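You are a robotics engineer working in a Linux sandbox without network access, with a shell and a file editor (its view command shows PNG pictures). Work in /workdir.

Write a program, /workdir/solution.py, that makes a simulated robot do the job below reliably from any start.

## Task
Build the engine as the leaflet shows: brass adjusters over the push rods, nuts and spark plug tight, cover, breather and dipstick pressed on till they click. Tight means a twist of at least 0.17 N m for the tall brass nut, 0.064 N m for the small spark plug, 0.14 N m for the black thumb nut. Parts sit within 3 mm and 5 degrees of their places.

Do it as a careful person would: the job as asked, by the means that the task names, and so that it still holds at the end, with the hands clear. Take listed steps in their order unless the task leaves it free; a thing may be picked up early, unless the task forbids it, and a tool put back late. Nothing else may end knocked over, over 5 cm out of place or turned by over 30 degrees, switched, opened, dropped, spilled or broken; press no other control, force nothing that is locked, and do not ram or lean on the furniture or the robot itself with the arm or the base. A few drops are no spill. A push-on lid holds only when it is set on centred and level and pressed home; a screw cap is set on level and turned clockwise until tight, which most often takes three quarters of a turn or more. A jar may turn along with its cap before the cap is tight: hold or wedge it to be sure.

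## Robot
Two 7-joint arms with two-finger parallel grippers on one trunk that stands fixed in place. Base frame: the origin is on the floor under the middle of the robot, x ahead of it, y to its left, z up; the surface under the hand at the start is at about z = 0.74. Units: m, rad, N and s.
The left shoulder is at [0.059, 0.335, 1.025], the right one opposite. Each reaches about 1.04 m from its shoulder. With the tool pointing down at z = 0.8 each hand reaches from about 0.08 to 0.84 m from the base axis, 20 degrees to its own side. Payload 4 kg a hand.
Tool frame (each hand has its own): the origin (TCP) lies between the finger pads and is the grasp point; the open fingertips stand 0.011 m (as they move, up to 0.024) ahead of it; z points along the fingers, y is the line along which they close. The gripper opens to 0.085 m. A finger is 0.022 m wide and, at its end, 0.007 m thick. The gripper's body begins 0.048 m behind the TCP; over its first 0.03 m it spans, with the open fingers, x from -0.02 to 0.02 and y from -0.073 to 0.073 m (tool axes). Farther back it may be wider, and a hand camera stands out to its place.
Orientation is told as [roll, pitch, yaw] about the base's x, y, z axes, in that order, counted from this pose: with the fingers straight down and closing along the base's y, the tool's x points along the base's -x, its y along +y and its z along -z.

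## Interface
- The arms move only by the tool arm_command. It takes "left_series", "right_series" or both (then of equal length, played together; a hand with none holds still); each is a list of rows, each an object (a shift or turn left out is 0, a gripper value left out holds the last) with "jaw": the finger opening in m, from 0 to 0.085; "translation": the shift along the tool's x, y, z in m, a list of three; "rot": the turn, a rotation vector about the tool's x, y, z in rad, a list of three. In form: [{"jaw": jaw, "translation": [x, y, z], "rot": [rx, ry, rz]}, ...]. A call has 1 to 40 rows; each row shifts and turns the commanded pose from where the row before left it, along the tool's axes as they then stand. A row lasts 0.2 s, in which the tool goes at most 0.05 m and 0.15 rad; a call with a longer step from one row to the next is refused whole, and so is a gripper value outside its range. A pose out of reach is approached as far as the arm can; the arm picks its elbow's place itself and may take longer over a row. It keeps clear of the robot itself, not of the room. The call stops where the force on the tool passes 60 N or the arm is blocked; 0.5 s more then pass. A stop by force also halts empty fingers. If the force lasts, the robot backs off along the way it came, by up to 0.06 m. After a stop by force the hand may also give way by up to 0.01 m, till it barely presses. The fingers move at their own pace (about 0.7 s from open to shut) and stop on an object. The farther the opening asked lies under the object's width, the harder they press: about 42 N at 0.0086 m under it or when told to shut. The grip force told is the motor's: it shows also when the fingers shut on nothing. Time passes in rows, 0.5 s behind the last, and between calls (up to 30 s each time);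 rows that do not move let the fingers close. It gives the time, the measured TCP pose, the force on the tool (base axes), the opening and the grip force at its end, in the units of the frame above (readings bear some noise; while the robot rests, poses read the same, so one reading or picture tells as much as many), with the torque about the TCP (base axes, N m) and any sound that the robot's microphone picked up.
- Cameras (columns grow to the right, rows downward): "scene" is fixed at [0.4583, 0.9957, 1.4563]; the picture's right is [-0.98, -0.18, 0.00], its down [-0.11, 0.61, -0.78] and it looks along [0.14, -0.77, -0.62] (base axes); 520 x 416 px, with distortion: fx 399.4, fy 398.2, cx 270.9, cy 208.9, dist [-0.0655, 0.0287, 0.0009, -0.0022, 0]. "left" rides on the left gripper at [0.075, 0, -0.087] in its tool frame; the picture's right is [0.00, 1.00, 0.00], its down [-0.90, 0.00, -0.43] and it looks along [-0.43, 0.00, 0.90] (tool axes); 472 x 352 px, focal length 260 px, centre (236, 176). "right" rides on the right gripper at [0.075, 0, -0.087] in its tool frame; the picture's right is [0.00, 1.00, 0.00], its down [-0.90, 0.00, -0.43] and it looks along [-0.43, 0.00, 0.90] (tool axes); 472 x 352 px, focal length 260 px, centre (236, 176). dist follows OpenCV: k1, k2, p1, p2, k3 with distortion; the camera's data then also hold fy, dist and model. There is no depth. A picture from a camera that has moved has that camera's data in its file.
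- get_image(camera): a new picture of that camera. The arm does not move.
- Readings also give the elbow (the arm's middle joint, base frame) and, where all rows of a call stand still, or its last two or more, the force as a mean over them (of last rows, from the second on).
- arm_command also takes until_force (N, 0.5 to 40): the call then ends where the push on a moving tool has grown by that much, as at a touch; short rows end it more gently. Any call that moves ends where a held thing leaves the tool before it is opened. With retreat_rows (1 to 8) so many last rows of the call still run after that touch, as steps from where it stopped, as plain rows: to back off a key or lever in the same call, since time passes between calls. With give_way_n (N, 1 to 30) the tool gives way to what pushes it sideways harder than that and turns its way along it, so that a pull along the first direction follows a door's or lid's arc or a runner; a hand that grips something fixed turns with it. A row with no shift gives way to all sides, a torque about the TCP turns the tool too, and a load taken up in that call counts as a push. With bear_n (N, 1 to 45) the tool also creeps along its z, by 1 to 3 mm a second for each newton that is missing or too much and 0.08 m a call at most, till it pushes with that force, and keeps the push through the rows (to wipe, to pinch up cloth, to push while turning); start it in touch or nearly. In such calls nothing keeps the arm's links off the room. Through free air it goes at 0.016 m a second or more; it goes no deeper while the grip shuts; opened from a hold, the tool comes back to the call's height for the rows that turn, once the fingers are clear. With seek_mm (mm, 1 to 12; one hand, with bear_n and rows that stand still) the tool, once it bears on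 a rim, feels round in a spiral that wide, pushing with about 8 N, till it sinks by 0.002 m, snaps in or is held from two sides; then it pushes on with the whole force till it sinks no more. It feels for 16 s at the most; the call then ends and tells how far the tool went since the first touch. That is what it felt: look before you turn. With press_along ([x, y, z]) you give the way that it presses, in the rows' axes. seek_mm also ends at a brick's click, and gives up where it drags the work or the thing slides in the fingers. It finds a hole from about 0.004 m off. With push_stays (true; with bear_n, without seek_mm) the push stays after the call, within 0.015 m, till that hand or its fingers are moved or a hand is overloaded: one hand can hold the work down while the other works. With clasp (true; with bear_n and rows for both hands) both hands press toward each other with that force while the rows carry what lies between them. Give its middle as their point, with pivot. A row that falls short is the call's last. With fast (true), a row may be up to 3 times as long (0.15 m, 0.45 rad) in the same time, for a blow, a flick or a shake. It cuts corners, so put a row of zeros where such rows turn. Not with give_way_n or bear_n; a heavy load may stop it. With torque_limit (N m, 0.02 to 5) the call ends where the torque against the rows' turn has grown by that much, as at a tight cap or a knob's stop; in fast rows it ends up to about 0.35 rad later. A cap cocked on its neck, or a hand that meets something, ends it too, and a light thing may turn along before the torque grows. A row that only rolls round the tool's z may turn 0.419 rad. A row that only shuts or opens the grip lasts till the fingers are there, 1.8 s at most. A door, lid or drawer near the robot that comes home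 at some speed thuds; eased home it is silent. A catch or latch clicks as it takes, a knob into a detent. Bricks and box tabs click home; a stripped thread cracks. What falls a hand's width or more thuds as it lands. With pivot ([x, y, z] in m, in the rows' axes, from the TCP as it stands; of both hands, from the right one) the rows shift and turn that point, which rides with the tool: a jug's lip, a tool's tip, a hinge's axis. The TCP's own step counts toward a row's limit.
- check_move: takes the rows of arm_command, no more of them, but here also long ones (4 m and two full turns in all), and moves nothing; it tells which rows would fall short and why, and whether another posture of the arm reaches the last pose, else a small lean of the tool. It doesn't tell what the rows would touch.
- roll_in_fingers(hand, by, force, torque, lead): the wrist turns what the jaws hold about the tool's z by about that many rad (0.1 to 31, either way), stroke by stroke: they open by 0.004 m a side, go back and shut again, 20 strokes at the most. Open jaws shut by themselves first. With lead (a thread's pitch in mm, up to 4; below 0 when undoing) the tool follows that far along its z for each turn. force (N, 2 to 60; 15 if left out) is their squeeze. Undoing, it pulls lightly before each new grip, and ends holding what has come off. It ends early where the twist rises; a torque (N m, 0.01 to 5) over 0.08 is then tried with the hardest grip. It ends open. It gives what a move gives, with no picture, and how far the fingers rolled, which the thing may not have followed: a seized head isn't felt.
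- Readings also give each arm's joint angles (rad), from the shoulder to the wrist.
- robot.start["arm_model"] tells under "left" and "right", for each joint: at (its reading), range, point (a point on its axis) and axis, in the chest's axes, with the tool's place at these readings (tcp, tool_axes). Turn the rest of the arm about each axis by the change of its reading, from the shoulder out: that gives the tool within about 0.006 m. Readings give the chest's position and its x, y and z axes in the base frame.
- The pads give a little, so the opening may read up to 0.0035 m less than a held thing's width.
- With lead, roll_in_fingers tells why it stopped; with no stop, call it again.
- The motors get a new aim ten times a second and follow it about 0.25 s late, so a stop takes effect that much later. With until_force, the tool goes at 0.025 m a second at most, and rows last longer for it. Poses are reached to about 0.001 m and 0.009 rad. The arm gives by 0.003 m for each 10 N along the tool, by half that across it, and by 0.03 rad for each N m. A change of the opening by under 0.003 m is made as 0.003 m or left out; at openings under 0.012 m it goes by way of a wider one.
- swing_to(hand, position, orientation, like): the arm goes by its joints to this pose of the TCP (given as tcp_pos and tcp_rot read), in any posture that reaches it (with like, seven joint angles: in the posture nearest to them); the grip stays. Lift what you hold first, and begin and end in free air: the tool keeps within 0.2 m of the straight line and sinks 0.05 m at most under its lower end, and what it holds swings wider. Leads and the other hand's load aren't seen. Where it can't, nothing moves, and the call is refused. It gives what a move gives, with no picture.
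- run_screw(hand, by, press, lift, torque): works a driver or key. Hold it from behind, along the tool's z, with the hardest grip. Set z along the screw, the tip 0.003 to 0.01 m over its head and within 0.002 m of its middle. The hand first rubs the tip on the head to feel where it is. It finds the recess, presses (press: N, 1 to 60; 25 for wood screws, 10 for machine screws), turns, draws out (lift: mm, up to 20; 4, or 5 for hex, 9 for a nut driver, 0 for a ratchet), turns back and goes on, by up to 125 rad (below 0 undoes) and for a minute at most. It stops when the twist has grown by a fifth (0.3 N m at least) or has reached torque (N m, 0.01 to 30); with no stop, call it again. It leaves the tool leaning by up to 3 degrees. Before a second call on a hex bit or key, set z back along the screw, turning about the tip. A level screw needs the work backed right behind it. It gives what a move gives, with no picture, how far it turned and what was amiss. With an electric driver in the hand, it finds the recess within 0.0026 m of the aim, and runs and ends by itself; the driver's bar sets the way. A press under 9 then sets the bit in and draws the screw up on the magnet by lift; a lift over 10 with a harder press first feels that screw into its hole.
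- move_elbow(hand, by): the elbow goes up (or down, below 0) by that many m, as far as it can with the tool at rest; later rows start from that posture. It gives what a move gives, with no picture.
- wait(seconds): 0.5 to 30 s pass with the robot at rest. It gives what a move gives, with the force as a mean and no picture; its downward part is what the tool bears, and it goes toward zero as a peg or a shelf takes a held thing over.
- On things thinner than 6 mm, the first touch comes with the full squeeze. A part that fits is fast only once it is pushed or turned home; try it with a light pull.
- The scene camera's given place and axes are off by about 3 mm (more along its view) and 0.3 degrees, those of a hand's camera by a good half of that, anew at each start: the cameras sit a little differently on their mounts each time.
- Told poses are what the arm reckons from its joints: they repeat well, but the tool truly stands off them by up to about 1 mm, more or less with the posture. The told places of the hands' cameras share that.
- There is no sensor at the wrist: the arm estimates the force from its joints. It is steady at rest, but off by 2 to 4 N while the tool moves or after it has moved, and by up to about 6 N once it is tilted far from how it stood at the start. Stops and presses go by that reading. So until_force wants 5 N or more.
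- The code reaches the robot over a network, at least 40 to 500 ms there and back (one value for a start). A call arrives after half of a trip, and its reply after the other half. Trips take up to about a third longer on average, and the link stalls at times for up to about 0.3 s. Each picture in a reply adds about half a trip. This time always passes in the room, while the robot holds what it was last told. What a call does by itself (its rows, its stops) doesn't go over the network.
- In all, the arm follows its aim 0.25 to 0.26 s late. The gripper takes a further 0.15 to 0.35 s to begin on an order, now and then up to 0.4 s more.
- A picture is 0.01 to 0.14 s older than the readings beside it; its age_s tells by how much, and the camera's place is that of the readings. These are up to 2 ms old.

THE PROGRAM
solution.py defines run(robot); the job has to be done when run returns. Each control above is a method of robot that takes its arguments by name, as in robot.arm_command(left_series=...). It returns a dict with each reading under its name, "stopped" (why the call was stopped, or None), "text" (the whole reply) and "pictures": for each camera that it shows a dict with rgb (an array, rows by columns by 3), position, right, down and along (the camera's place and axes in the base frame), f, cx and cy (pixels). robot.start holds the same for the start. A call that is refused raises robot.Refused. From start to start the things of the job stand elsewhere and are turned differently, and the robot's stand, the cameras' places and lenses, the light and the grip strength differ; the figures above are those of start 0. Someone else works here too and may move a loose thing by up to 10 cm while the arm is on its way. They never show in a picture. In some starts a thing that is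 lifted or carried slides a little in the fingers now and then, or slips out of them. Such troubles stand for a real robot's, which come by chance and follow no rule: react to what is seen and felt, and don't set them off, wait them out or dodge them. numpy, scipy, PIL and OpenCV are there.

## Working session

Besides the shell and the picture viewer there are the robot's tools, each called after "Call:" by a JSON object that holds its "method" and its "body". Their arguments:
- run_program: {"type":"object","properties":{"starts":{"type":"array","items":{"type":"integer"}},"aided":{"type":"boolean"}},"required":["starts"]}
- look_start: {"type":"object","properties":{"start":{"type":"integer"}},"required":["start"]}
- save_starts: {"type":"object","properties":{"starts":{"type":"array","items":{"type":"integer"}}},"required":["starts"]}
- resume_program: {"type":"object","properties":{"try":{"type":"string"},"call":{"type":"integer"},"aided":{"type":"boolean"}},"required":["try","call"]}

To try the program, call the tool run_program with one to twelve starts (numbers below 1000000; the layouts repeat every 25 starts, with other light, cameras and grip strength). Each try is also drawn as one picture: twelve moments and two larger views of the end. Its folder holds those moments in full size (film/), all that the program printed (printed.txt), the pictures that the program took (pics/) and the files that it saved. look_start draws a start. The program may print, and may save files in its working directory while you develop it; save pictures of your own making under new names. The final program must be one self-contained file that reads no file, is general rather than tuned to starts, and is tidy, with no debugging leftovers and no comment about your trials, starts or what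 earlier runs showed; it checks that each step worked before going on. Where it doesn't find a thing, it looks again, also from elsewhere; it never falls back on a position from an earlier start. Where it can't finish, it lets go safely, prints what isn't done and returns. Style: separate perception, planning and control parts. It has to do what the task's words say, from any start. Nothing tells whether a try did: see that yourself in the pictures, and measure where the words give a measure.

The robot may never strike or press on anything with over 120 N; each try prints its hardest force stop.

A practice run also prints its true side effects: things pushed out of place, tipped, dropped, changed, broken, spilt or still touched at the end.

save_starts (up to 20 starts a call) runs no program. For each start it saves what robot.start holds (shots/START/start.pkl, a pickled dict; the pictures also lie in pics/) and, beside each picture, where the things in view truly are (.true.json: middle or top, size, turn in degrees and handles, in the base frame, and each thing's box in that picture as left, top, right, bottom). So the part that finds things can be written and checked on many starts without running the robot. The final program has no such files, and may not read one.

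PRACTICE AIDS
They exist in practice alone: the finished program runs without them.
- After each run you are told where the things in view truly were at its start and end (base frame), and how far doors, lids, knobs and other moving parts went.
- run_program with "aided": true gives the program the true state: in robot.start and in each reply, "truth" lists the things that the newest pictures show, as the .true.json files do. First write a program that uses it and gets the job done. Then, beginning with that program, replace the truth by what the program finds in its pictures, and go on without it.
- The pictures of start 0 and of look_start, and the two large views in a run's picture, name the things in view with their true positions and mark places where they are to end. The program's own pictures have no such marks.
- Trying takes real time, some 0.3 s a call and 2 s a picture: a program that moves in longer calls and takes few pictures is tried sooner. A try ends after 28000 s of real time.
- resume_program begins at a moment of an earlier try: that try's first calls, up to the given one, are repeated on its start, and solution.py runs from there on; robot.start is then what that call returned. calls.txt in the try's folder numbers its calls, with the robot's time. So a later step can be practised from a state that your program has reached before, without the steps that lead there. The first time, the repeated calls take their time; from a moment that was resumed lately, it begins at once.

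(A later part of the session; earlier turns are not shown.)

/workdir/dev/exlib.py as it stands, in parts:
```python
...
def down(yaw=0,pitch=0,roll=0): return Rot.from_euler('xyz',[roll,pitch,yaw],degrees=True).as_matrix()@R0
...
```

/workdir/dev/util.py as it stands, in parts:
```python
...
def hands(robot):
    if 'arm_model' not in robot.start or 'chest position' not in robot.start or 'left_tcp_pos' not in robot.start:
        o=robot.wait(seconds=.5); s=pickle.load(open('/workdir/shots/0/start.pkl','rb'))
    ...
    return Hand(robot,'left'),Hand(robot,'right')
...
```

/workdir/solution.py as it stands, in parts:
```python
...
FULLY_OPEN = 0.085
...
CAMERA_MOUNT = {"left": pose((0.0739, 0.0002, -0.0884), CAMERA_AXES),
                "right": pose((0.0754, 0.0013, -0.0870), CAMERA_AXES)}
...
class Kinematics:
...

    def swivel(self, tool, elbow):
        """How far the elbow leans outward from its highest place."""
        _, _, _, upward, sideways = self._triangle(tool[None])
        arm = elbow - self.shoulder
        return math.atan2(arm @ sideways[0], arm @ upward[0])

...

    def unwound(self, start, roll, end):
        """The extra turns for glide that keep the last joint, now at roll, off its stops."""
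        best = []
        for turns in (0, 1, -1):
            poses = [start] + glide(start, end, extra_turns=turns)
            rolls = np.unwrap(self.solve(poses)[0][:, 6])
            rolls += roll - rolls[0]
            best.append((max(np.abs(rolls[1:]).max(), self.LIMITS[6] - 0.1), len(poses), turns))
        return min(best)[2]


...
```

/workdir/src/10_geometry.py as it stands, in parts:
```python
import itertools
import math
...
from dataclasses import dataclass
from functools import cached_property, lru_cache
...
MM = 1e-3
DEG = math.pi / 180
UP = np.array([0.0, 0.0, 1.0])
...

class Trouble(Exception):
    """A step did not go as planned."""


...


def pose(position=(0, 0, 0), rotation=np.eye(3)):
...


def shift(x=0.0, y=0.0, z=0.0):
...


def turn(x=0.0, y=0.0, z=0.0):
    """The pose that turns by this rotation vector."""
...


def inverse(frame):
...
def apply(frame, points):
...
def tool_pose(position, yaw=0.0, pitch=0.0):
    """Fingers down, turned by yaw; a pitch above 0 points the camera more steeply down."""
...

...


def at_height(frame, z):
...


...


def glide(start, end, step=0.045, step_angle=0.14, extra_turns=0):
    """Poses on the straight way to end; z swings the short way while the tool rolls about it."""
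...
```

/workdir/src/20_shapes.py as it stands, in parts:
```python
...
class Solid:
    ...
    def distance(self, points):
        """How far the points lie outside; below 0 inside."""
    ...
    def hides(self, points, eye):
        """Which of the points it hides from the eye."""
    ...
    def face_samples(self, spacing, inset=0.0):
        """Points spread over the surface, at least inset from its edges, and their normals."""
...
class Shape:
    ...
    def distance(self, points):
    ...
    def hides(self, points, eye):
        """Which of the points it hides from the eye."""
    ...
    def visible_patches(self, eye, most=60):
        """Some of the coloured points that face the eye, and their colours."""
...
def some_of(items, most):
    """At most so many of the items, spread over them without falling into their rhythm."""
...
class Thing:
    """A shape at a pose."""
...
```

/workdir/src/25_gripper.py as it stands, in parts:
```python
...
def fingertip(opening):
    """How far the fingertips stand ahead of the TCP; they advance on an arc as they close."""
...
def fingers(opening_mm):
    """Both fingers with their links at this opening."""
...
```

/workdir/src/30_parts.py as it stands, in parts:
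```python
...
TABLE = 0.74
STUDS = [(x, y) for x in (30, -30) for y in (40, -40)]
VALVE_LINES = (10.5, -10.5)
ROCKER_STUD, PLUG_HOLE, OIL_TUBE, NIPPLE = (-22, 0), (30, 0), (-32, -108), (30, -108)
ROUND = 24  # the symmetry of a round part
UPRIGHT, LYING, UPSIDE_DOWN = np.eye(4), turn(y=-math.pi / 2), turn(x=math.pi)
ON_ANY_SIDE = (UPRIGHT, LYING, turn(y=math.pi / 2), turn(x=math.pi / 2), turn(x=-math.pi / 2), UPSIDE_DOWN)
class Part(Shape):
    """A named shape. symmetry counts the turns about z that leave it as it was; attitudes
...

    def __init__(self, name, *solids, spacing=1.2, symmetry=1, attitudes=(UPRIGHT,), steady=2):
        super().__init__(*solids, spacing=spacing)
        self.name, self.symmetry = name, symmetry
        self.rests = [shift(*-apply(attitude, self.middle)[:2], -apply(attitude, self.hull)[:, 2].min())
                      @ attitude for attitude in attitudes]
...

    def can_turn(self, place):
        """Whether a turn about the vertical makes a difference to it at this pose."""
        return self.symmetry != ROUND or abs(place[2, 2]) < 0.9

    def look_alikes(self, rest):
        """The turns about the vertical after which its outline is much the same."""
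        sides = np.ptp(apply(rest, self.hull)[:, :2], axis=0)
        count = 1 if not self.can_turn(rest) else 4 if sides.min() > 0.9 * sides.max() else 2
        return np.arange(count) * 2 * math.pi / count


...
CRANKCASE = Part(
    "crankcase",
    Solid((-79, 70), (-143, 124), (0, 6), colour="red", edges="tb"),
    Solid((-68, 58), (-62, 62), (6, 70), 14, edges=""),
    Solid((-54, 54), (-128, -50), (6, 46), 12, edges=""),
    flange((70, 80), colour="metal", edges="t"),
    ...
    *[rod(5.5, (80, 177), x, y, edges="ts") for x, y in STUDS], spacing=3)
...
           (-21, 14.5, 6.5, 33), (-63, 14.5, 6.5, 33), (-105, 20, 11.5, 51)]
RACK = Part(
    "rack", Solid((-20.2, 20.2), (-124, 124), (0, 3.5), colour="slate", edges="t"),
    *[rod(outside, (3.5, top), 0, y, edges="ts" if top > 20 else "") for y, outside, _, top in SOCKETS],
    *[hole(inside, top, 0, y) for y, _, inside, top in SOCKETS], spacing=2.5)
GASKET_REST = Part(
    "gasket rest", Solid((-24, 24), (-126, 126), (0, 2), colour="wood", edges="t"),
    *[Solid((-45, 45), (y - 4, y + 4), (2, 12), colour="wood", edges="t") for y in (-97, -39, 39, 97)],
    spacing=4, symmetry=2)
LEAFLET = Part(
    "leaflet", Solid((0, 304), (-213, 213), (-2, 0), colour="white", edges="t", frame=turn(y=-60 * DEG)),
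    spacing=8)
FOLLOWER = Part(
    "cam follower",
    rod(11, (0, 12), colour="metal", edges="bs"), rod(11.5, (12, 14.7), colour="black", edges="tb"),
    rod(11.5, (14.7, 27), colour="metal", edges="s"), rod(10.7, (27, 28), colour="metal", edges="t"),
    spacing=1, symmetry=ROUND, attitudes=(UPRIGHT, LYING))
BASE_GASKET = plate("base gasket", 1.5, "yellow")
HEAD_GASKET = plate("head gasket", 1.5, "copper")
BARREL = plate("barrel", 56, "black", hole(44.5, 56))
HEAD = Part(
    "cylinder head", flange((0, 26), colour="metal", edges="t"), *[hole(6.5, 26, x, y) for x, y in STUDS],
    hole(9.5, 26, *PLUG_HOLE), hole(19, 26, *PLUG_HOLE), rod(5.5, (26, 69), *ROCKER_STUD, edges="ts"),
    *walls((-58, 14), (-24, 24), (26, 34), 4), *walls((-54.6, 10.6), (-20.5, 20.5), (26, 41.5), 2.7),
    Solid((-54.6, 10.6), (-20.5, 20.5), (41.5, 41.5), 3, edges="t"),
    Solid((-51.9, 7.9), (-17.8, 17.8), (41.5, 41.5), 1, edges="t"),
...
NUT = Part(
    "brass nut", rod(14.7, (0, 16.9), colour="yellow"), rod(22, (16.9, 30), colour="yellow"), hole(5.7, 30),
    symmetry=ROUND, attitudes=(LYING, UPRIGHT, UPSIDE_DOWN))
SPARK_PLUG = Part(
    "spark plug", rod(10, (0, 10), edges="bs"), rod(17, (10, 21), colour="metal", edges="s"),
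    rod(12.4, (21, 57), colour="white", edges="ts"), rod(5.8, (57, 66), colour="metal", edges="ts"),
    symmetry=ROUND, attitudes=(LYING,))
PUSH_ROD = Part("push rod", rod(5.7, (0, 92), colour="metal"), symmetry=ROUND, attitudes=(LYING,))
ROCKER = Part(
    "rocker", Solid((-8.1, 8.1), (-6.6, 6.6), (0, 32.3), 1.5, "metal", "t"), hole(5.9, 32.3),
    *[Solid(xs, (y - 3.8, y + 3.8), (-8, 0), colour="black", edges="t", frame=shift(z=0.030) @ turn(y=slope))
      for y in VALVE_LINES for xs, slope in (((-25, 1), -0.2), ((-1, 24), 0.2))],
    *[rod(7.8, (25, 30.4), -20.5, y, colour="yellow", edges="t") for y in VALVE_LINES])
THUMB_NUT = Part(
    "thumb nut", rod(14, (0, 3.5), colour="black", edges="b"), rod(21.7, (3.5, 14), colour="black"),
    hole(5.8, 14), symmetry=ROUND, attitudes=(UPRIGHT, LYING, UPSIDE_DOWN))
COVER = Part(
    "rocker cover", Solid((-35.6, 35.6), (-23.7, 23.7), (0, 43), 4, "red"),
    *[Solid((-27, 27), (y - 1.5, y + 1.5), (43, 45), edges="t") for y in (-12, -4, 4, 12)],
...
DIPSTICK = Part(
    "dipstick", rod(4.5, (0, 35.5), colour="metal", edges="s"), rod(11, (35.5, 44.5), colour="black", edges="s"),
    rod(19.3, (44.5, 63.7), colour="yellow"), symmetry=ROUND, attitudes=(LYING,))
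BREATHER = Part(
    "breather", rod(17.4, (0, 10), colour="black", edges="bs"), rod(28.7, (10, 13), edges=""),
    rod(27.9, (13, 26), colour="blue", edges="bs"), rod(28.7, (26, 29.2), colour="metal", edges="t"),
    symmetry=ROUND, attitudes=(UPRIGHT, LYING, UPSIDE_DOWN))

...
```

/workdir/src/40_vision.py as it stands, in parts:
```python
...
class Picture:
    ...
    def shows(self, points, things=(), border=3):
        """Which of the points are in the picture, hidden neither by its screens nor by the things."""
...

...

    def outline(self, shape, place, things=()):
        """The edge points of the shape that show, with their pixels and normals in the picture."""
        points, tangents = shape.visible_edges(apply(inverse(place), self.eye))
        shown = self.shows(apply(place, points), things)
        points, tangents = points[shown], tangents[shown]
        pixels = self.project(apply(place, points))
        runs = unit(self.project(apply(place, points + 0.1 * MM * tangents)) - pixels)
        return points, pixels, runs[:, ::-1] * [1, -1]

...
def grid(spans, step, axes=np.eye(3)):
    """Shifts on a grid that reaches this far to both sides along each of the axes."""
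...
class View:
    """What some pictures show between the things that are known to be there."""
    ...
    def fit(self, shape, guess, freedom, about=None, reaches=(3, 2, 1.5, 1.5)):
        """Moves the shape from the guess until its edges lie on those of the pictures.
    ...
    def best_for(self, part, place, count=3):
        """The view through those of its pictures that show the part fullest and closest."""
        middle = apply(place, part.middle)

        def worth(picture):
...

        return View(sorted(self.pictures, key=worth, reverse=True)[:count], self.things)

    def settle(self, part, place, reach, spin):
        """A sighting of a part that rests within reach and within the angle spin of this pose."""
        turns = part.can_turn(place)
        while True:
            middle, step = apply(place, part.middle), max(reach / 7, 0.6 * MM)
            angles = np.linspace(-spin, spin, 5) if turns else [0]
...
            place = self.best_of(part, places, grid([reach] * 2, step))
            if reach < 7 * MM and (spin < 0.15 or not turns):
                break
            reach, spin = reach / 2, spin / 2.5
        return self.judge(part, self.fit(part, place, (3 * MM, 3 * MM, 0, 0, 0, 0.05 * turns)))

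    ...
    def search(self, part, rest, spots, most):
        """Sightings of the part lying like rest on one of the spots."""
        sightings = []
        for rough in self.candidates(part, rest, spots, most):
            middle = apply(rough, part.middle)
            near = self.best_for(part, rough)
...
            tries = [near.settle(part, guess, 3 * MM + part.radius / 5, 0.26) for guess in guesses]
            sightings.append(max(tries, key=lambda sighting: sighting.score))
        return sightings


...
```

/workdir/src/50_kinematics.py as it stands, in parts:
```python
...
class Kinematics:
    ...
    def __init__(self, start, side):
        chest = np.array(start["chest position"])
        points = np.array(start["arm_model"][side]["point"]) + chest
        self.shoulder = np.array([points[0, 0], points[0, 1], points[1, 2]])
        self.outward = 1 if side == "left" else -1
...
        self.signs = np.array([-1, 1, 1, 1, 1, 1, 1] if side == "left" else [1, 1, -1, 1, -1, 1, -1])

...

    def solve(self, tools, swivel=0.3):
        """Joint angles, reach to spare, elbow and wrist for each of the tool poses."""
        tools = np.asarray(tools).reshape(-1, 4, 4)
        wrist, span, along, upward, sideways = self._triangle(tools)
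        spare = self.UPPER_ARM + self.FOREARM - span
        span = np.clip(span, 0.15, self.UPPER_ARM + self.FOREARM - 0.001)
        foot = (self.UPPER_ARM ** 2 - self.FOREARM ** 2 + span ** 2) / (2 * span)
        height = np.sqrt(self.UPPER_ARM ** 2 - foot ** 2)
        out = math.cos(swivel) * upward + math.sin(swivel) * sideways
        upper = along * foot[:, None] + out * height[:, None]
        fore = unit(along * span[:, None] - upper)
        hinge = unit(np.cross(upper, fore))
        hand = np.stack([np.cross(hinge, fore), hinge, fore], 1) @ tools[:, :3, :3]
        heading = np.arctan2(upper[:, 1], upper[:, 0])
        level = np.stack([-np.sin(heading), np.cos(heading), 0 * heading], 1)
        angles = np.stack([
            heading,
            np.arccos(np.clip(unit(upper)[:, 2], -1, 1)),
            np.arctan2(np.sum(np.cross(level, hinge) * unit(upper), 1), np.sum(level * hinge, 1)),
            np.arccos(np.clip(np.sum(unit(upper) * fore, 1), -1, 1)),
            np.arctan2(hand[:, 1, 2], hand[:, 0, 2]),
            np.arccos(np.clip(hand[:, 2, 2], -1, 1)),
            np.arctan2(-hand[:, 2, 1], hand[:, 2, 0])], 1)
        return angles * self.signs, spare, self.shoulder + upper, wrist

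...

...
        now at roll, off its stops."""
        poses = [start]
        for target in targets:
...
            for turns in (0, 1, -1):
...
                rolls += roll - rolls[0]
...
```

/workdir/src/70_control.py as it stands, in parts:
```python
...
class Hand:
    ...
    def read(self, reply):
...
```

```bash
cd /workdir && cat > src/35_steps.py <<'E'


# --- How each part can be held, and the steps of the leaflet ---

@dataclass(eq=False)
class Hold:
    """The tool's pose in a part's frame and the opening on it; the jaws may open wider by play."""
    tool: np.ndarray
    width: float
    play: float
    cost: float


def holds(point, width, bites, yaws=(0,), pitches=(0,), play=14, cost=0.0):
    """Holds about a point of a part, in mm and degrees. Each bite tells how far that point
    lies aside of the pads' middle and how far behind their tips."""
    deepest = max(depth for _, depth in bites)
    return [Hold(tool_pose(np.array(point) * MM, yaw * DEG, pitch * DEG)
                 @ shift(aside * MM, 0, depth * MM - fingertip(width * MM)),
                 width * MM, play * MM, cost + 0.06 * abs(aside) + 0.2 * (deepest - depth))
            for aside, depth in bites for yaw in yaws for pitch in pitches]


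def either_way(*angles):
    return sorted({sign * angle for angle in angles for sign in (1, -1)})


BITES = ((0, 7), (5, 7), (-5, 7), (0, 4), (6, 2.5), (-6, 2.5))
SLANTS = either_way(0, 15, 30, 45, 60, 90)
GASKET_HOLDS = holds((-55.6, 0, 0), 8.9, ((0, 5.5), (5, 5.5), (-5, 5.5)), either_way(90), play=6)
HOLDS = {
    FOLLOWER: holds((0, 0, 23), 11.8, BITES, pitches=SLANTS),
    BASE_GASKET: GASKET_HOLDS,
    BARREL: holds((-26.5, 0, 45), 14.9, ((0, 7),), either_way(90), play=6),
    HEAD_GASKET: GASKET_HOLDS,
    HEAD: holds((-8, 0, 27), 47.9, ((0, 0),), (0, 180)) + holds((-8, 0, 29), 47.9, ((0, 0),), (0, 180), (12, -12), cost=2),
    NUT: holds((0, 0, 24), 22.1, BITES, pitches=SLANTS + [135, -135]),
    SPARK_PLUG: holds((0, 0, 48), 11.9, BITES, pitches=SLANTS),
    PUSH_ROD: (holds((0, 0, 84), 5.9, ((0, 7),), pitches=SLANTS)
               + holds((0, 0, 78), 5.9, ((0, 2.2),), pitches=(90, -90), cost=1)),
    ROCKER: holds((0, 0, 26), 28.4, ((0, 7), (0, 4)), (0, 180), SLANTS),
    THUMB_NUT: (holds((0, 0, 10), 21.5, BITES, pitches=SLANTS)
                + holds((0, 0, 5), 21.5, ((0, 1),), pitches=(135, -135), cost=1)),
    COVER: (holds((0, 0, 34), 47.9, ((0, 10), (0, 5)), pitches=either_way(0, 15, 30, 45))
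            + holds((0, 0, 22), 47.9, ((0, 3),), pitches=either_way(45, 90, 135), cost=1)
            + holds((0, 0, 22), 71.2, ((0, 3),), (90,), either_way(0, 45, 90, 135), play=12, cost=2)),
    DIPSTICK: holds((0, 0, 55), 19.3, BITES, pitches=SLANTS),
    BREATHER: holds((0, 0, 22), 28.4, BITES, pitches=SLANTS + [135, -135]),
}


class Step:
    """One part to fit. Heights are those of its foot in the engine's frame, in mm.

    The way in begins at the mouth. A light push takes the part down to rest, or else to its
    seat; from rest it is screwed on with the torque, or pressed on. It may fall the last
    drop mm by itself. The host is the thing to aim by.
    """

    def __init__(self, part, at, seat, mouth, host, rest=None, drop=0, torque=None):
        self.part, self.host, self.torque = part, host, torque
        self.seat = shift(*np.array([*at, seat]) * MM)
        self.travel = 0.0 if rest is None else (rest - seat) * MM
        self.way_in, self.drop = (mouth - seat) * MM - self.travel, drop * MM


THREAD_PITCH = 1 * MM
STEPS = [
    *[Step(FOLLOWER, (-43, y), 63, 80, CRANKCASE, drop=8) for y in VALVE_LINES],
    Step(BASE_GASKET, (0, 0), 80, 177, CRANKCASE, drop=22),
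    Step(BARREL, (0, 0), 81.5, 177, CRANKCASE),
    Step(HEAD_GASKET, (0, 0), 137.5, 177, CRANKCASE, drop=10),
    Step(HEAD, (0, 0), 139, 177, CRANKCASE),
    *[Step(NUT, STUDS[k], 165, 177, HEAD, rest=171, torque=0.28) for k in (0, 3, 1, 2)],
    Step(SPARK_PLUG, PLUG_HOLE, 154, 165, HEAD, rest=159, torque=0.12),
    *[Step(PUSH_ROD, (-43, y), 91, 165, HEAD, drop=25) for y in VALVE_LINES],
    Step(ROCKER, ROCKER_STUD, 165, 208, HEAD),
    Step(THUMB_NUT, ROCKER_STUD, 197, 208, HEAD, rest=203, torque=0.25),
    Step(COVER, ROCKER_STUD, 173, 181, HEAD, rest=175.5),
    Step(DIPSTICK, OIL_TUBE, 50, 59.2, CRANKCASE, rest=52.5),
    Step(BREATHER, NIPPLE, 69.7, 80, CRANKCASE, rest=71.3),
]
E
python3 - <<'E'
import re
p='/workdir/src/30_parts.py'; s=open(p).read()
s=s.replace('''SOCKETS = [(105, 20, 12.3, 14), (63, 20, 12.3, 14), (21, 18, 10.5, 17),
           (-21, 14.5, 6.5, 33), (-63, 14.5, 6.5, 33), (-105, 20, 11.5, 51)]
''','''SOCKETS = [(105, 20, 12.3, 14), (63, 20, 12.3, 14), (21, 18, 10.5, 17),  # y, outside, inside, top
           (-21, 14.5, 6.5, 33), (-63, 14.5, 6.5, 33), (-105, 20, 11.5, 51)]
''')
s+='''
# Where parts stand in the rack, as y and the height of the foot.
RACKED = {FOLLOWER: ((105, 4), (63, 4)), SPARK_PLUG: ((21, 7),), PUSH_ROD: ((-21, 5), (-63, 5)),
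          DIPSTICK: ((-105, 6.5),)}
GASKETS, GASKET_LEVEL = (BASE_GASKET, HEAD_GASKET), 12 * MM
'''
open(p,'w').write(s)
p='/workdir/src/10_geometry.py'; s=open(p).read()
s=s.replace('''def at_height(frame, z):
    return shift(z=z - frame[2, 3]) @ frame
''','''def raised(frame, height):
    return shift(z=height) @ frame


def at_height(frame, z):
    return raised(frame, z - frame[2, 3])


def spun(frame, angle, point):
    """The pose after a turn about the vertical through the point."""
    return shift(*point) @ turn(z=angle) @ shift(*-point) @ frame
''')
s=s.replace('import math\nfrom dataclasses import dataclass, field','import math\nfrom collections import Counter\nfrom dataclasses import dataclass')
s=s.replace('''class Trouble(Exception):
    """A step did not go as planned."""
''','''class Trouble(Exception):
    """A step did not go as planned."""


class Slipped(Trouble):
    """The part has left the fingers."""
''')
open(p,'w').write(s)
p='/workdir/src/40_vision.py'; s=open(p).read()
s=s.replace("places = [shift(*middle) @ turn(z=angle) @ shift(*-middle) @ place for angle in angles]","places = [spun(place, angle, middle) for angle in angles]")
s=s.replace("guesses = [shift(*middle) @ turn(z=angle) @ shift(*-middle) @ rough for angle in part.look_alikes(rest)]","guesses = [spun(rough, angle, middle) for angle in part.look_alikes(rest)]")
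s=s.replace('''        middle = apply(place, part.middle)

        def worth(picture):
            points = part.visible_patches(apply(inverse(place), picture.eye), most=20)[0]
            shown = picture.shows(apply(place, points), self.things)
            return shown.sum() / max(len(shown), 1) / np.linalg.norm(picture.eye - middle)

        return View(sorted(self.pictures, key=worth, reverse=True)[:count], self.things)
''','''        middle = apply(place, part.middle)

        def worth(picture):
            return picture.share_of(part, place, self.things) / np.linalg.norm(picture.eye - middle)

        return View(sorted(self.pictures, key=worth, reverse=True)[:count], self.things)
''')
s=s.replace('''    def outline(self, shape, place, things=()):''','''    def share_of(self, shape, place, things=()):
        """How much (0 to 1) of the side that the shape turns to the camera is in view."""
        points = shape.visible_patches(apply(inverse(place), self.eye), most=20)[0]
        return self.shows(apply(place, points), things).sum() / max(len(points), 1)

    def outline(self, shape, place, things=()):''')
open(p,'w').write(s)
E
cat > src/45_world.py <<'E'


class HeightMap:
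    """How high the things reach at each place of the bench, each grown sideways by a margin."""

    CORNER, EXTENT = np.array([0.1, -0.8]), np.array([1.0, 1.7])

    def __init__(self, things, margin, floor=TABLE):
        self.cell = max(margin / 4, MM)
        self.heights = np.full((self.EXTENT / self.cell).astype(int), floor, np.float32)
        for thing in things:
            points = apply(thing.pose, thing.shape.skin)
            np.maximum.at(self.heights, self._cells(points), points[:, 2].astype(np.float32))
        size = 2 * round(margin / self.cell) + 1
        disc = cv2.getStructuringElement(cv2.MORPH_ELLIPSE if size > 3 else cv2.MORPH_RECT, (size, size))
        self.heights = cv2.dilate(self.heights, disc)

    def _cells(self, points):
        return tuple(np.clip(((points[..., axis] - self.CORNER[axis]) / self.cell).astype(np.int32),
                             0, self.heights.shape[axis] - 1) for axis in (0, 1))

    def under(self, points):
        return self.heights[self._cells(points)]

    def clearance(self, frames, points):
        """For each of the frames, how far its points stay above the things."""
        frames = np.asarray(frames, np.float32).reshape(-1, 4, 4)
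        least = [np.zeros(0)]
        for first in range(0, len(frames), 100):
            batch = frames[first:first + 100]
            placed = points.astype(np.float32) @ batch[:, :3, :3].transpose(0, 2, 1) + batch[:, None, :3, 3]
            least.append((placed[..., 2] - self.under(placed)).min(1))
        return np.concatenate(least)


class Bench:
    """What is known to be where, and how pictures bring that up to date."""

    MIDDLE, SPANS = np.array([0.61, 0.05, TABLE]), (0.39, 0.68)
    FIXTURES = (CRANKCASE, LEAFLET, RACK, GASKET_REST)
    SEARCH_ORDER = (CRANKCASE, LEAFLET, RACK, *GASKETS, GASKET_REST, BARREL, HEAD, COVER, SPARK_PLUG, PUSH_ROD,
                    BREATHER, DIPSTICK, NUT, ROCKER, THUMB_NUT, FOLLOWER)
    SURE, DOUBTFUL = 0.55, 0.4  # scores of sightings

    def __init__(self):
        self.fixed, self.loose = [], []

    def things(self, without=None):
        return [thing for thing in self.fixed + self.loose if thing is not without]

    def the(self, part):
        """The fixture or the fitted part of this kind."""
        return next((thing for thing in self.fixed if thing.shape is part), None)

    def missing(self):
        wanted = Counter([*self.FIXTURES, *(step.part for step in STEPS)])
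        return wanted - Counter(thing.shape for thing in self.things())

    def search(self, pictures, around=MIDDLE, spans=SPANS):
        """Adds what is missing, as far as the pictures show it in this area."""
        for part in self.SEARCH_ORDER:
            count = self.missing()[part]
            for sighting in self._sightings(part, count, pictures, around, spans) if count else ():
                thing = Thing(part, sighting.pose)
                if self.missing()[part] and sighting.score > self.DOUBTFUL and not self._overlaps(thing):
                    (self.fixed if part in self.FIXTURES else self.loose).append(thing)

    def _sightings(self, part, count, pictures, around, spans):
        """Sightings of the part, the best first; unusual attitudes are tried only at need."""
        view, rack, sightings = View(pictures, self.things()), self.the(RACK), []
        for y, foot in RACKED.get(part, ()) if rack else ():
            place = rack.pose @ shift(0, y * MM, foot * MM)
            sighting = view.best_for(part, place).settle(part, place, 2 * MM, 0)
            if sighting.score > self.SURE:
                sightings.append(sighting)
        spots = self._spots(part, around, spans)
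        for rest in [raised(UPRIGHT, GASKET_LEVEL)] * (part in GASKETS) + part.rests:
            if sum(sighting.score > self.SURE for sighting in sightings) < count:
                sightings += view.search(part, rest, spots, count + 2)
        return sorted(sightings, key=lambda sighting: -sighting.score)

    def _spots(self, part, around, spans):
        """Places where the part could lie: on the mat, or on something hardly higher."""
        spots = around + grid(spans, np.clip(part.radius / 7, 2.5 * MM, 12 * MM))
        supports = [] if part in self.FIXTURES else self.things(without=self.the(GASKET_REST))
        spots[:, 2] = HeightMap(supports, MM).under(spots)
        return spots[spots[:, 2] < TABLE + 7 * MM]

    def _overlaps(self, thing):
        points = apply(thing.pose, some_of(thing.shape.skin, 200))
        return any(np.mean(other.distance(points) < 0) > 0.2 for other in self.loose)

    def review(self, thing, pictures, reach=6 * MM):
        """Corrects the pose of a loose thing, or forgets it if it has gone. True if it is there."""
        view = View(pictures, self.things(without=thing))
        sighting = view.settle(thing.shape, thing.pose, reach, reach / thing.shape.radius)
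        if sighting.score < self.DOUBTFUL:
            self.loose.remove(thing)
            return False
        thing.pose = sighting.pose
        return True

    def in_view(self, picture, within=math.inf):
        """The loose things that the picture should show nearly whole, from no farther than this."""
        return [thing for thing in self.loose if np.linalg.norm(thing.middle - picture.eye) < within
                and picture.share_of(thing.shape, thing.pose, self.things(without=thing)) > 0.8]
E
cat > src/55_planning.py <<'E'


# --- Room for the gripper ---

@lru_cache(maxsize=None)
def gripper_points(opening_mm):
    """Points over the pads, and over the rest of the gripper; its back is left out."""
    def spread(solids, spacing):
        samples = [solid.face_samples(spacing * MM) for solid in solids]
        return np.vstack([points[normals[:, 2] > -0.5] for points, normals in samples])
    pads = [solid for solid in fingers(opening_mm).solids if solid.corners[:, 2].max() > 0]
    links = [solid for solid in fingers(opening_mm).solids if solid not in pads]
    return spread(pads, 3), np.vstack([spread(links, 7), spread(HAND_BODY, 12)])


def whole_gripper(opening):
    return np.vstack(gripper_points(round(opening / MM)))


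class Room:
    """Grades the room that the gripper has between things: 0 none, 1 tight, 2 fair, 3 ample."""

    PLAYS = np.array([0, 5, 9, 14]) * MM
    COSTS = np.array([math.inf, 2.5, 0.7, 0])

    def __init__(self, things):
        self.tight, self.fair, self.ample = (HeightMap(things, margin * MM) for margin in (1, 4, 8))

    def _points(self, width):
        """The gripper as it is just before it closes on this width, but reaching as deep as after."""
        opening = width + self.PLAYS[1]
        return [points + UP * (fingertip(width) - fingertip(opening))
                for points in gripper_points(round(opening / MM))]

    def grades(self, tools, width):
        pads, rest = self._points(width)
        grades = np.zeros(len(tools), int)
        for grade, (for_pads, for_rest, headroom) in enumerate(
                ((self.tight, self.fair, 3), (self.fair, self.ample, 3), (self.ample, self.ample, 12))):
            for heights, points, least in ((for_pads, pads, 0.4), (for_rest, rest, headroom)):
                left = np.flatnonzero(grades == grade)
                grades[left[heights.clearance(tools[left], points) < least * MM]] -= 10
            grades[grades == grade] += 1
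        return grades % 10

    def headroom(self, tool, width):
        """How far the gripper can go down from this pose."""
        pads, rest = self._points(width)
        return min(self.tight.clearance(tool, pads)[0], self.fair.clearance(tool, rest)[0] - 2 * MM)


# --- Which hand takes a part how, and where to ---

APPROACH = 0.07  # the straight way down to a part, and back up


@dataclass
class Grip:
    """The part's pose, turned by its symmetry to suit a hold, and the opening to come and go with."""
    place: np.ndarray
    opening: float


@dataclass
class Leg:
    """One carry of a thing, to its seat if final, or else to a spot on the mat."""
    thing: Thing
    hand: "Hand"
    hold: Hold
    take: Grip
    leave: Grip
    final: bool
    cost: float


class Grips:
    """The best grip on a part at each of some poses, for each hand and each of the part's holds."""

    def __init__(self, part, places, room, hands, tilt_cost=0.5):
        self.holds = HOLDS[part]
        turns = np.array([turn(z=2 * math.pi * k / part.symmetry) for k in range(part.symmetry)])
        self.places = np.array(places)[:, None] @ turns
        tools = self.places[:, :, None] @ np.array([hold.tool for hold in self.holds])
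        usable = (np.abs(tools[..., 2, 1]) < 0.1) & (tools[..., 2, 2] < 0.05)
        costs = np.full((len(hands), *usable.shape), math.inf)
        for hand, table in zip(hands, costs):
            table[usable] = hand_costs(hand, tools[usable]) + tilt_cost * tilt_costs(tools[usable])
        widths = np.broadcast_to([hold.width for hold in self.holds], usable.shape)
        self.grades = np.zeros(usable.shape, int)
        for width in {hold.width for hold in self.holds}:
            chosen = np.isfinite(costs).any(0) & (widths == width)
            self.grades[chosen] = room.grades(tools[chosen], width)
        costs = np.moveaxis(costs + Room.COSTS[self.grades], 0, 2)
        self.turns, self.costs = costs.argmin(1), costs.min(1)

    def grip(self, place, hand, hold):
        best = self.turns[place, hand, hold]
        play = min(Room.PLAYS[self.grades[place, best, hold]], self.holds[hold].play)
        return Grip(self.places[place, best], self.holds[hold].width + play)


def tilt_costs(tools):
    """Steep fingers are better, and so is a steep view."""
    fingers_tilt = np.arccos(np.clip(-tools[:, 2, 2], -1, 1))
    camera_tilt = np.arccos(np.clip(-tools[:, 2, :3] @ CAMERA_MOUNT[:3, 2], -1, 1))
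    return (fingers_tilt / (40 * DEG)) ** 2 + (camera_tilt / (60 * DEG)) ** 2


def hand_costs(hand, tools, approach=APPROACH):
    """What it costs the hand to come down to each pose: strain, turning, and earlier failures there."""
    ease = np.minimum(hand.kinematics.ease(tools), hand.kinematics.ease(raised(tools, approach)))
    costs = np.where(ease > 0.05, 3 * (1 - ease) ** 2, math.inf) + 0.1 * angles_to(tools, hand.aim)
    for failed in hand.failures:
        near = np.linalg.norm(tools[:, :3, 3] - failed[:3, 3], axis=1) < 0.03
        costs += 2 * (near & (angles_to(tools, failed) < 0.4))
    return costs


def angles_to(frames, other):
    return np.arccos(np.clip((np.sum(frames[:, :3, :3] * other[:3, :3], (1, 2)) - 1) / 2, -1, 1))


def free_spots(things, count=3):
    """Clear places on the mat, apart from each other, that both arms can get to."""
    handy = np.array([0.44, 0.0, TABLE])
    spots = handy + grid((0.12, 0.34), 0.02)
    room = np.min([thing.distance(spots + UP * 5 * MM) for thing in things], 0)
    worth = np.minimum(room, 0.09) - 0.1 * np.linalg.norm(spots - handy, axis=1)
    chosen = []
    for _ in range(count):
        chosen.append(spots[worth.argmax()])
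        worth[np.linalg.norm(spots - chosen[-1], axis=1) < 0.12] = -1
    return chosen


class Router:
    """Plans how a part gets to its seat: in one carry, or with new grips at spots on the mat."""

    REGRIP = 2.5

    def __init__(self, bench, hands):
        self.bench, self.hands = bench, hands

    def leg(self, thing, goal):
        """The first leg of the cheapest way for the thing to the goal, or None."""
        part, things = thing.shape, self.bench.things(without=thing)
        room = Room(things)
        taking = self._taking(thing, room)
        seating = Grips(part, [goal], room, self.hands, tilt_cost=1.0)
        direct = self._cheapest(thing, taking, seating, np.zeros(1), final=True)
        if part in GASKETS or direct and direct.cost < taking.costs.min() + seating.costs.min() + self.REGRIP:
            return direct
        resting = self._resting(part, things, room)
        onward = seating.costs[0]
        for _ in range(3):
            values = (resting.costs + self._hold_costs(part) + onward).min((1, 2)) + self.REGRIP
            onward = np.minimum(onward, (resting.costs + values[:, None, None]).min(0))
        indirect = self._cheapest(thing, taking, resting, values, final=False)
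        return min(filter(None, (direct, indirect)), key=lambda leg: leg.cost, default=None)

    def leg_aside(self, thing):
        """A leg that takes the thing out of the way, or None."""
        things = self.bench.things(without=thing)
        room = Room(things)
        resting = self._resting(thing.shape, self.bench.things(), room)
        return self._cheapest(thing, self._taking(thing, room), resting, np.zeros(len(resting.costs)), final=False)

    def _taking(self, thing, room):
        return Grips(thing.shape, [thing.pose], room, self.hands)

    def _resting(self, part, things, room):
        places = [shift(*spot) @ turn(z=yaw) @ rest for spot in free_spots(things) for rest in part.steady_rests
                  for yaw in np.arange(12 if part.can_turn(rest) else 1) * math.pi / 6]
        return Grips(part, places, room, self.hands)

    @staticmethod
    def _hold_costs(part):
        return np.array([hold.cost for hold in HOLDS[part]])

    def _cheapest(self, thing, taking, leaving, values, final):
        costs = taking.costs + self._hold_costs(thing.shape) + leaving.costs + values[:, None, None]
        place, hand, hold = np.unravel_index(costs.argmin(), costs.shape)
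        if np.isinf(costs.min()):
            return None
        return Leg(thing, self.hands[hand], taking.holds[hold], taking.grip(0, hand, hold),
                   leaving.grip(place, hand, hold), final, costs.min())


def upright_tools(point):
    """Poses with the fingers straight down at this point, all round."""
    return np.array([tool_pose(point, yaw) for yaw in np.arange(24) * math.pi / 12])


def screwing_grip(thing, seat, room, hands):
    """A hand, a pose and an opening for turning the thing, with room all round down to its seat."""
    options = []
    for hold in filter(lambda hold: np.allclose(hold.tool[:2, 2:], 0), HOLDS[thing.shape]):
        tools = upright_tools(thing.pose[:3, 3] + hold.tool[:3, 3])
        lowest = raised(tools, seat[2, 3] - thing.pose[2, 3] - 1.5 * MM)
        crowding = 5 * np.mean(room.grades(lowest, hold.width + 7 * MM) == 0)
        for hand in hands:
            costs = hand_costs(hand, tools) + 0.5 * np.abs(hand.kinematics.solve(tools)[0][:, 6])
            options.append((costs.min() + hold.cost + 4 * crowding, hand, tools[costs.argmin()], hold.width + 10 * MM))
    return best_option(options, f"turn the {thing.shape.name}")


def pressing_pose(thing, room, hands):
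    """A hand and a pose with its closed fingertips on the middle of the thing's top."""
    top = thing.pose[:3, 3] + UP * thing.shape.hull[:, 2].max()
    tools = upright_tools(top + UP * fingertip(0))
    crowding = Room.COSTS[room.grades(raised(tools, -5 * MM), 0)]
    costs = [hand_costs(hand, tools) + crowding for hand in hands]
    return best_option([(cost.min(), hand, tools[cost.argmin()]) for hand, cost in zip(hands, costs)],
                       f"press on the {thing.shape.name}")


def best_option(options, purpose):
    cost, *choice = min(options, key=lambda option: option[0])
    if np.isinf(cost):
        raise Trouble(f"no hand has room to {purpose}")
    return choice


# --- Where to look from, and how to get there ---

TRAVEL_FLOOR, TRAVEL_MARGIN = TABLE + 0.06, 0.015


def viewpoint(hands, things, target, distance, yaw, slant=0.0):
    """A hand and a pose that show the target from about this far, with about this yaw of the
    tool and this angle of the view from the vertical."""
    wishes = np.array(list(itertools.product(np.arange(-12, 12) * 15 * DEG, np.array([-30, -15, 0, 15, 30, 45]) * DEG,
                                             (1, 1.25, 1.5))))
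    tools = []
    for turned, slanted, stretch in wishes:
        facing = tool_pose((0, 0, 0), yaw + turned, 25 * DEG - slanted)
        tools.append(shift(*target - apply(facing @ CAMERA_MOUNT, [0, 0, distance * stretch])) @ facing)
    tools = np.array(tools)
    costs = 0.6 * np.abs(wishes[:, 0]) + 3 * np.abs(wishes[:, 1] - slant) + 3 * (wishes[:, 2] - 1)
    heights = HeightMap(things, TRAVEL_MARGIN)
    costs[heights.clearance(tools, whole_gripper(FULLY_OPEN)[::3]) < TRAVEL_MARGIN] = math.inf
    eyes = (tools @ CAMERA_MOUNT)[:, :3, 3]
    costs += 5 * np.any([thing.hides(eyes, target) for thing in things] or [costs < 0], 0)
    totals = [costs + hand_costs(hand, tools, approach=0) for hand in hands]
    return best_option([(total.min(), hand, tools[total.argmin()]) for hand, total in zip(hands, totals)], "look")


def taut(heights):
    """The lowest line over the heights that nowhere sags."""
    corners = []
    for k, height in enumerate(heights):
        while len(corners) > 1 and np.interp(corners[-1], (corners[-2], k),
                                             (heights[corners[-2]], height)) >= heights[corners[-1]]:
            corners.pop()
        corners.append(k)
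    return np.interp(np.arange(len(heights)), corners, heights[corners])


def way_over(hand, goal, things, points):
    """Poses that take these points of the tool's frame to the goal: up, over the things, and down."""
    heights = HeightMap(things, TRAVEL_MARGIN, TRAVEL_FLOOR)
    direct = hand.kinematics.way(hand.aim, hand.joints[6], [goal], 0.03)
    halfway = direct[len(direct) // 2]
    detours = [pose(frame[:3, 3] + share * (hand.kinematics.handy - frame[:3, 3]) * [1, 1, 0], frame[:3, :3])
               for share in (0.4, 1) for frame in (halfway, hand.aim, goal)]
    ways = []
    for targets in [[goal]] + [[detour, goal] for detour in detours]:
        poses = np.array([hand.aim] + hand.kinematics.way(hand.aim, hand.joints[6], targets, 0.03))
        lifts = ndimage.maximum_filter1d(np.maximum(TRAVEL_MARGIN - heights.clearance(poses, points), 0), 3)
        poses[:, 2, 3] = taut(poses[:, 2, 3] + lifts)
        ways.append((hand.kinematics.ease(poses, roll_matters=False).min(), poses))
        if ways[-1][0] > 0:
            break
    poses = max(ways, key=lambda way: way[0])[1]
    corners = [hand.aim, poses[0], *poses, poses[-1], goal]
    return [step for start, end in zip(corners, corners[1:]) for step in glide(start, end)]
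E
python3 - <<'E'
p='/workdir/src/50_kinematics.py'; s=open(p).read()
i=s.index('    def swivel(self, tool, elbow):'); j=s.index('    def solve(')
s=s[:i]+s[j:]
i=s.index('    def unwound(')
s=s[:i]+'''    def way(self, start, roll, targets, step):
        """Poses straight from target to target, rolling the way that keeps the last joint,
        now at roll, off its stops."""
        poses = [start]
        for target in targets:
            options = []
            for turns in (0, 1, -1):
                leg = glide(poses[-1], target, step, extra_turns=turns)
                rolls = np.unwrap(self.solve([poses[-1]] + leg)[0][:, 6])
                rolls += roll - rolls[0]
                options.append((max(np.abs(rolls[1:]).max(), self.LIMITS[6] - 0.1), len(leg), leg, rolls[-1]))
            _, _, leg, roll = min(options, key=lambda option: option[:2])
            poses += leg
        return poses[1:]
'''
s=s.replace('''        self.signs = np.array(''','''        self.handy = np.array([0.48, 0.2 * self.outward, TABLE])
        self.signs = np.array(''')
open(p,'w').write(s)
p='/workdir/src/30_parts.py'; s=open(p).read()
s=s.replace('''                      @ attitude for attitude in attitudes]
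''','''                      @ attitude for attitude in attitudes]
        self.steady_rests = self.rests[:steady]
''').replace('symmetry=1, attitudes=(UPRIGHT,)):','symmetry=1, attitudes=(UPRIGHT,), steady=2):')
s=s.replace('''    are the ways that it can lie, the usual one first."""''','''    are the ways that it can lie, the usual one first; it may be set down in the first steady ones."""''')
s=s.replace('''    symmetry=ROUND, attitudes=(UPRIGHT, LYING))
PUSH_ROD''','''    symmetry=ROUND, attitudes=(LYING,))
PUSH_ROD''')
s=s.replace("spacing=2.5, symmetry=2, attitudes=ON_ANY_SIDE)","spacing=2.5, symmetry=2, attitudes=ON_ANY_SIDE, steady=4)")
s=s.replace("symmetry=ROUND, attitudes=(LYING, UPSIDE_DOWN))","symmetry=ROUND, attitudes=(LYING,))")
open(p,'w').write(s)
E
```

```text
(no output)
```

```bash
cd /workdir && wc -l src/*.py
tail -25 src/50_kinematics.py; cat runs/022_start25/printed.txt | head -30 | cut -c1-260; ls runs/033_start100/pics | head
```

```text
  113 src/10_geometry.py
  221 src/20_shapes.py
   41 src/25_gripper.py
  131 src/30_parts.py
   82 src/35_steps.py
  280 src/40_vision.py
  106 src/45_world.py
   76 src/50_kinematics.py
  276 src/55_planning.py
   92 src/70_control.py
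 1418 total

    def ease(self, tools, roll_matters=True):
        """From 1 (comfortable) down to 0 (at the arm's limits) and below, for each tool pose."""
        angles, spare, _, _ = self.solve(tools)
        room = self.LIMITS - np.abs(angles)
        terms = [(spare - 0.008) / 0.04, (room[:, 3] - 0.1) / 0.3, (room[:, 4] - 0.7) / 0.6,
                 (room[:, 5] - 0.05) / 0.2, (angles[:, 5] - 0.3) / 0.3]
        if roll_matters:
            terms.append((room[:, 6] - 0.2) / 0.5)
        return np.minimum(np.min(terms, 0), 1.0)

    def way(self, start, roll, targets, step):
        """Poses straight from target to target, rolling the way that keeps the last joint,
        now at roll, off its stops."""
        poses = [start]
        for target in targets:
            options = []
            for turns in (0, 1, -1):
                leg = glide(poses[-1], target, step, extra_turns=turns)
                rolls = np.unwrap(self.solve([poses[-1]] + leg)[0][:, 6])
                rolls += roll - rolls[0]
                options.append((max(np.abs(rolls[1:]).max(), self.LIMITS[6] - 0.1), len(leg), leg, rolls[-1]))
            _, _, leg, roll = min(options, key=lambda option: option[:2])
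            poses += leg
        return poses[1:]
roll 0.25 r [538.7  60.1 947.8] F [ 0.9 -1.8  0.7] w 34.3 g 0.1 t 508.3 | ['fingers rolled: 0.035', 'strokes: 2', 'stopped: the twist at the wrist rose to the torque asked for']
TRUTH brass [([0.54, 0.06, 0.92], [0.905, 0.935], 16.0, 0)]
roll 0.3 r [538.8  60.2 947.9] F [ 0.7 -0.2 -0.7] w 34.3 g 0.1 t 520.0 | ['fingers rolled: 0.017', 'strokes: 2', 'stopped: the twist at the wrist rose to the torque asked for']
TRUTH brass [([0.54, 0.06, 0.92], [0.905, 0.935], 12.0, 0)]
roll 0.4 r [538.4  60.5 947.8] F [ 2.  -1.5 -0.1] w 34.3 g 0.2 t 532.4 | ['fingers rolled: 0.017', 'strokes: 2', 'stopped: the twist at the wrist rose to the torque asked for']
TRUTH brass [([0.54, 0.06, 0.92], [0.905, 0.935], 10.0, 0)]
roll 0.5 r [539.   61.3 947.4] F [-0.1  0.4 -0.8] w 34.7 g 0.1 t 551.9 | ['fingers rolled: 3.002', 'strokes: 3']
TRUTH brass [([0.54, 0.06, 0.92], [0.905, 0.935], 9.0, 0)]
roll 0.65 r [539.7  60.3 946.6] F [ 1.  -0.2  0. ] w 34.0 g 0.1 t 573.4 | ['fingers rolled: 3.002', 'strokes: 2']
TRUTH brass [([0.54, 0.06, 0.92], [0.905, 0.935], 8.0, 0)]
roll 0.8 r [539.4  59.4 947. ] F [0.4 0.1 0.6] w 34.7 g 0.0 t 598.0 | ['fingers rolled: 3.002', 'strokes: 3']
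TRUTH brass [([0.54, 0.06, 0.92], [0.905, 0.935], 7.0, 0)]
plug [ 700.3 -199.2  747. ] rot [0. 0. 0.] 0.57
grip r [ 700.1 -198.6  811.8] F [-1.7  0.   0.8] w 11.9 g 42.6 t 620.7 | []
Traceback (most recent call last):
  File "solution.py", line 779, in run
    hop(R,shift(z=.03)@seat@G,z=1.01); inhand(R,SPARK_PLUG,G,'plugh')
    ~~~^^^^^^^^^^^^^^^^^^^^^^^^^^^^^^
  File "solution.py", line 680, in hop
    h.move(at_height(h.aim,max(z,h.aim[2,3])),at_height(T,max(z,T[2,3])),T,**k)
    ~~~~~~^^^^^^^^^^^^^^^^^^^^^^^^^^^^^^^^^^^^^^^^^^^^^^^^^^^^^^^^^^^^^^^^^^^^^
  File "solution.py", line 648, in move
    self.follow(poses, jaw)
    ~~~~~~~~~~~^^^^^^^^^^^^
  File "solution.py", line 636, in follow
    raise Trouble(f"the {self.side} arm fell short: {self.reply['stopped']}")
000_left.json
000_left.png
000_right.json
000_right.png
000_scene.json
000_scene.png
004_right.json
004_right.png
006_right.json
006_right.png
```

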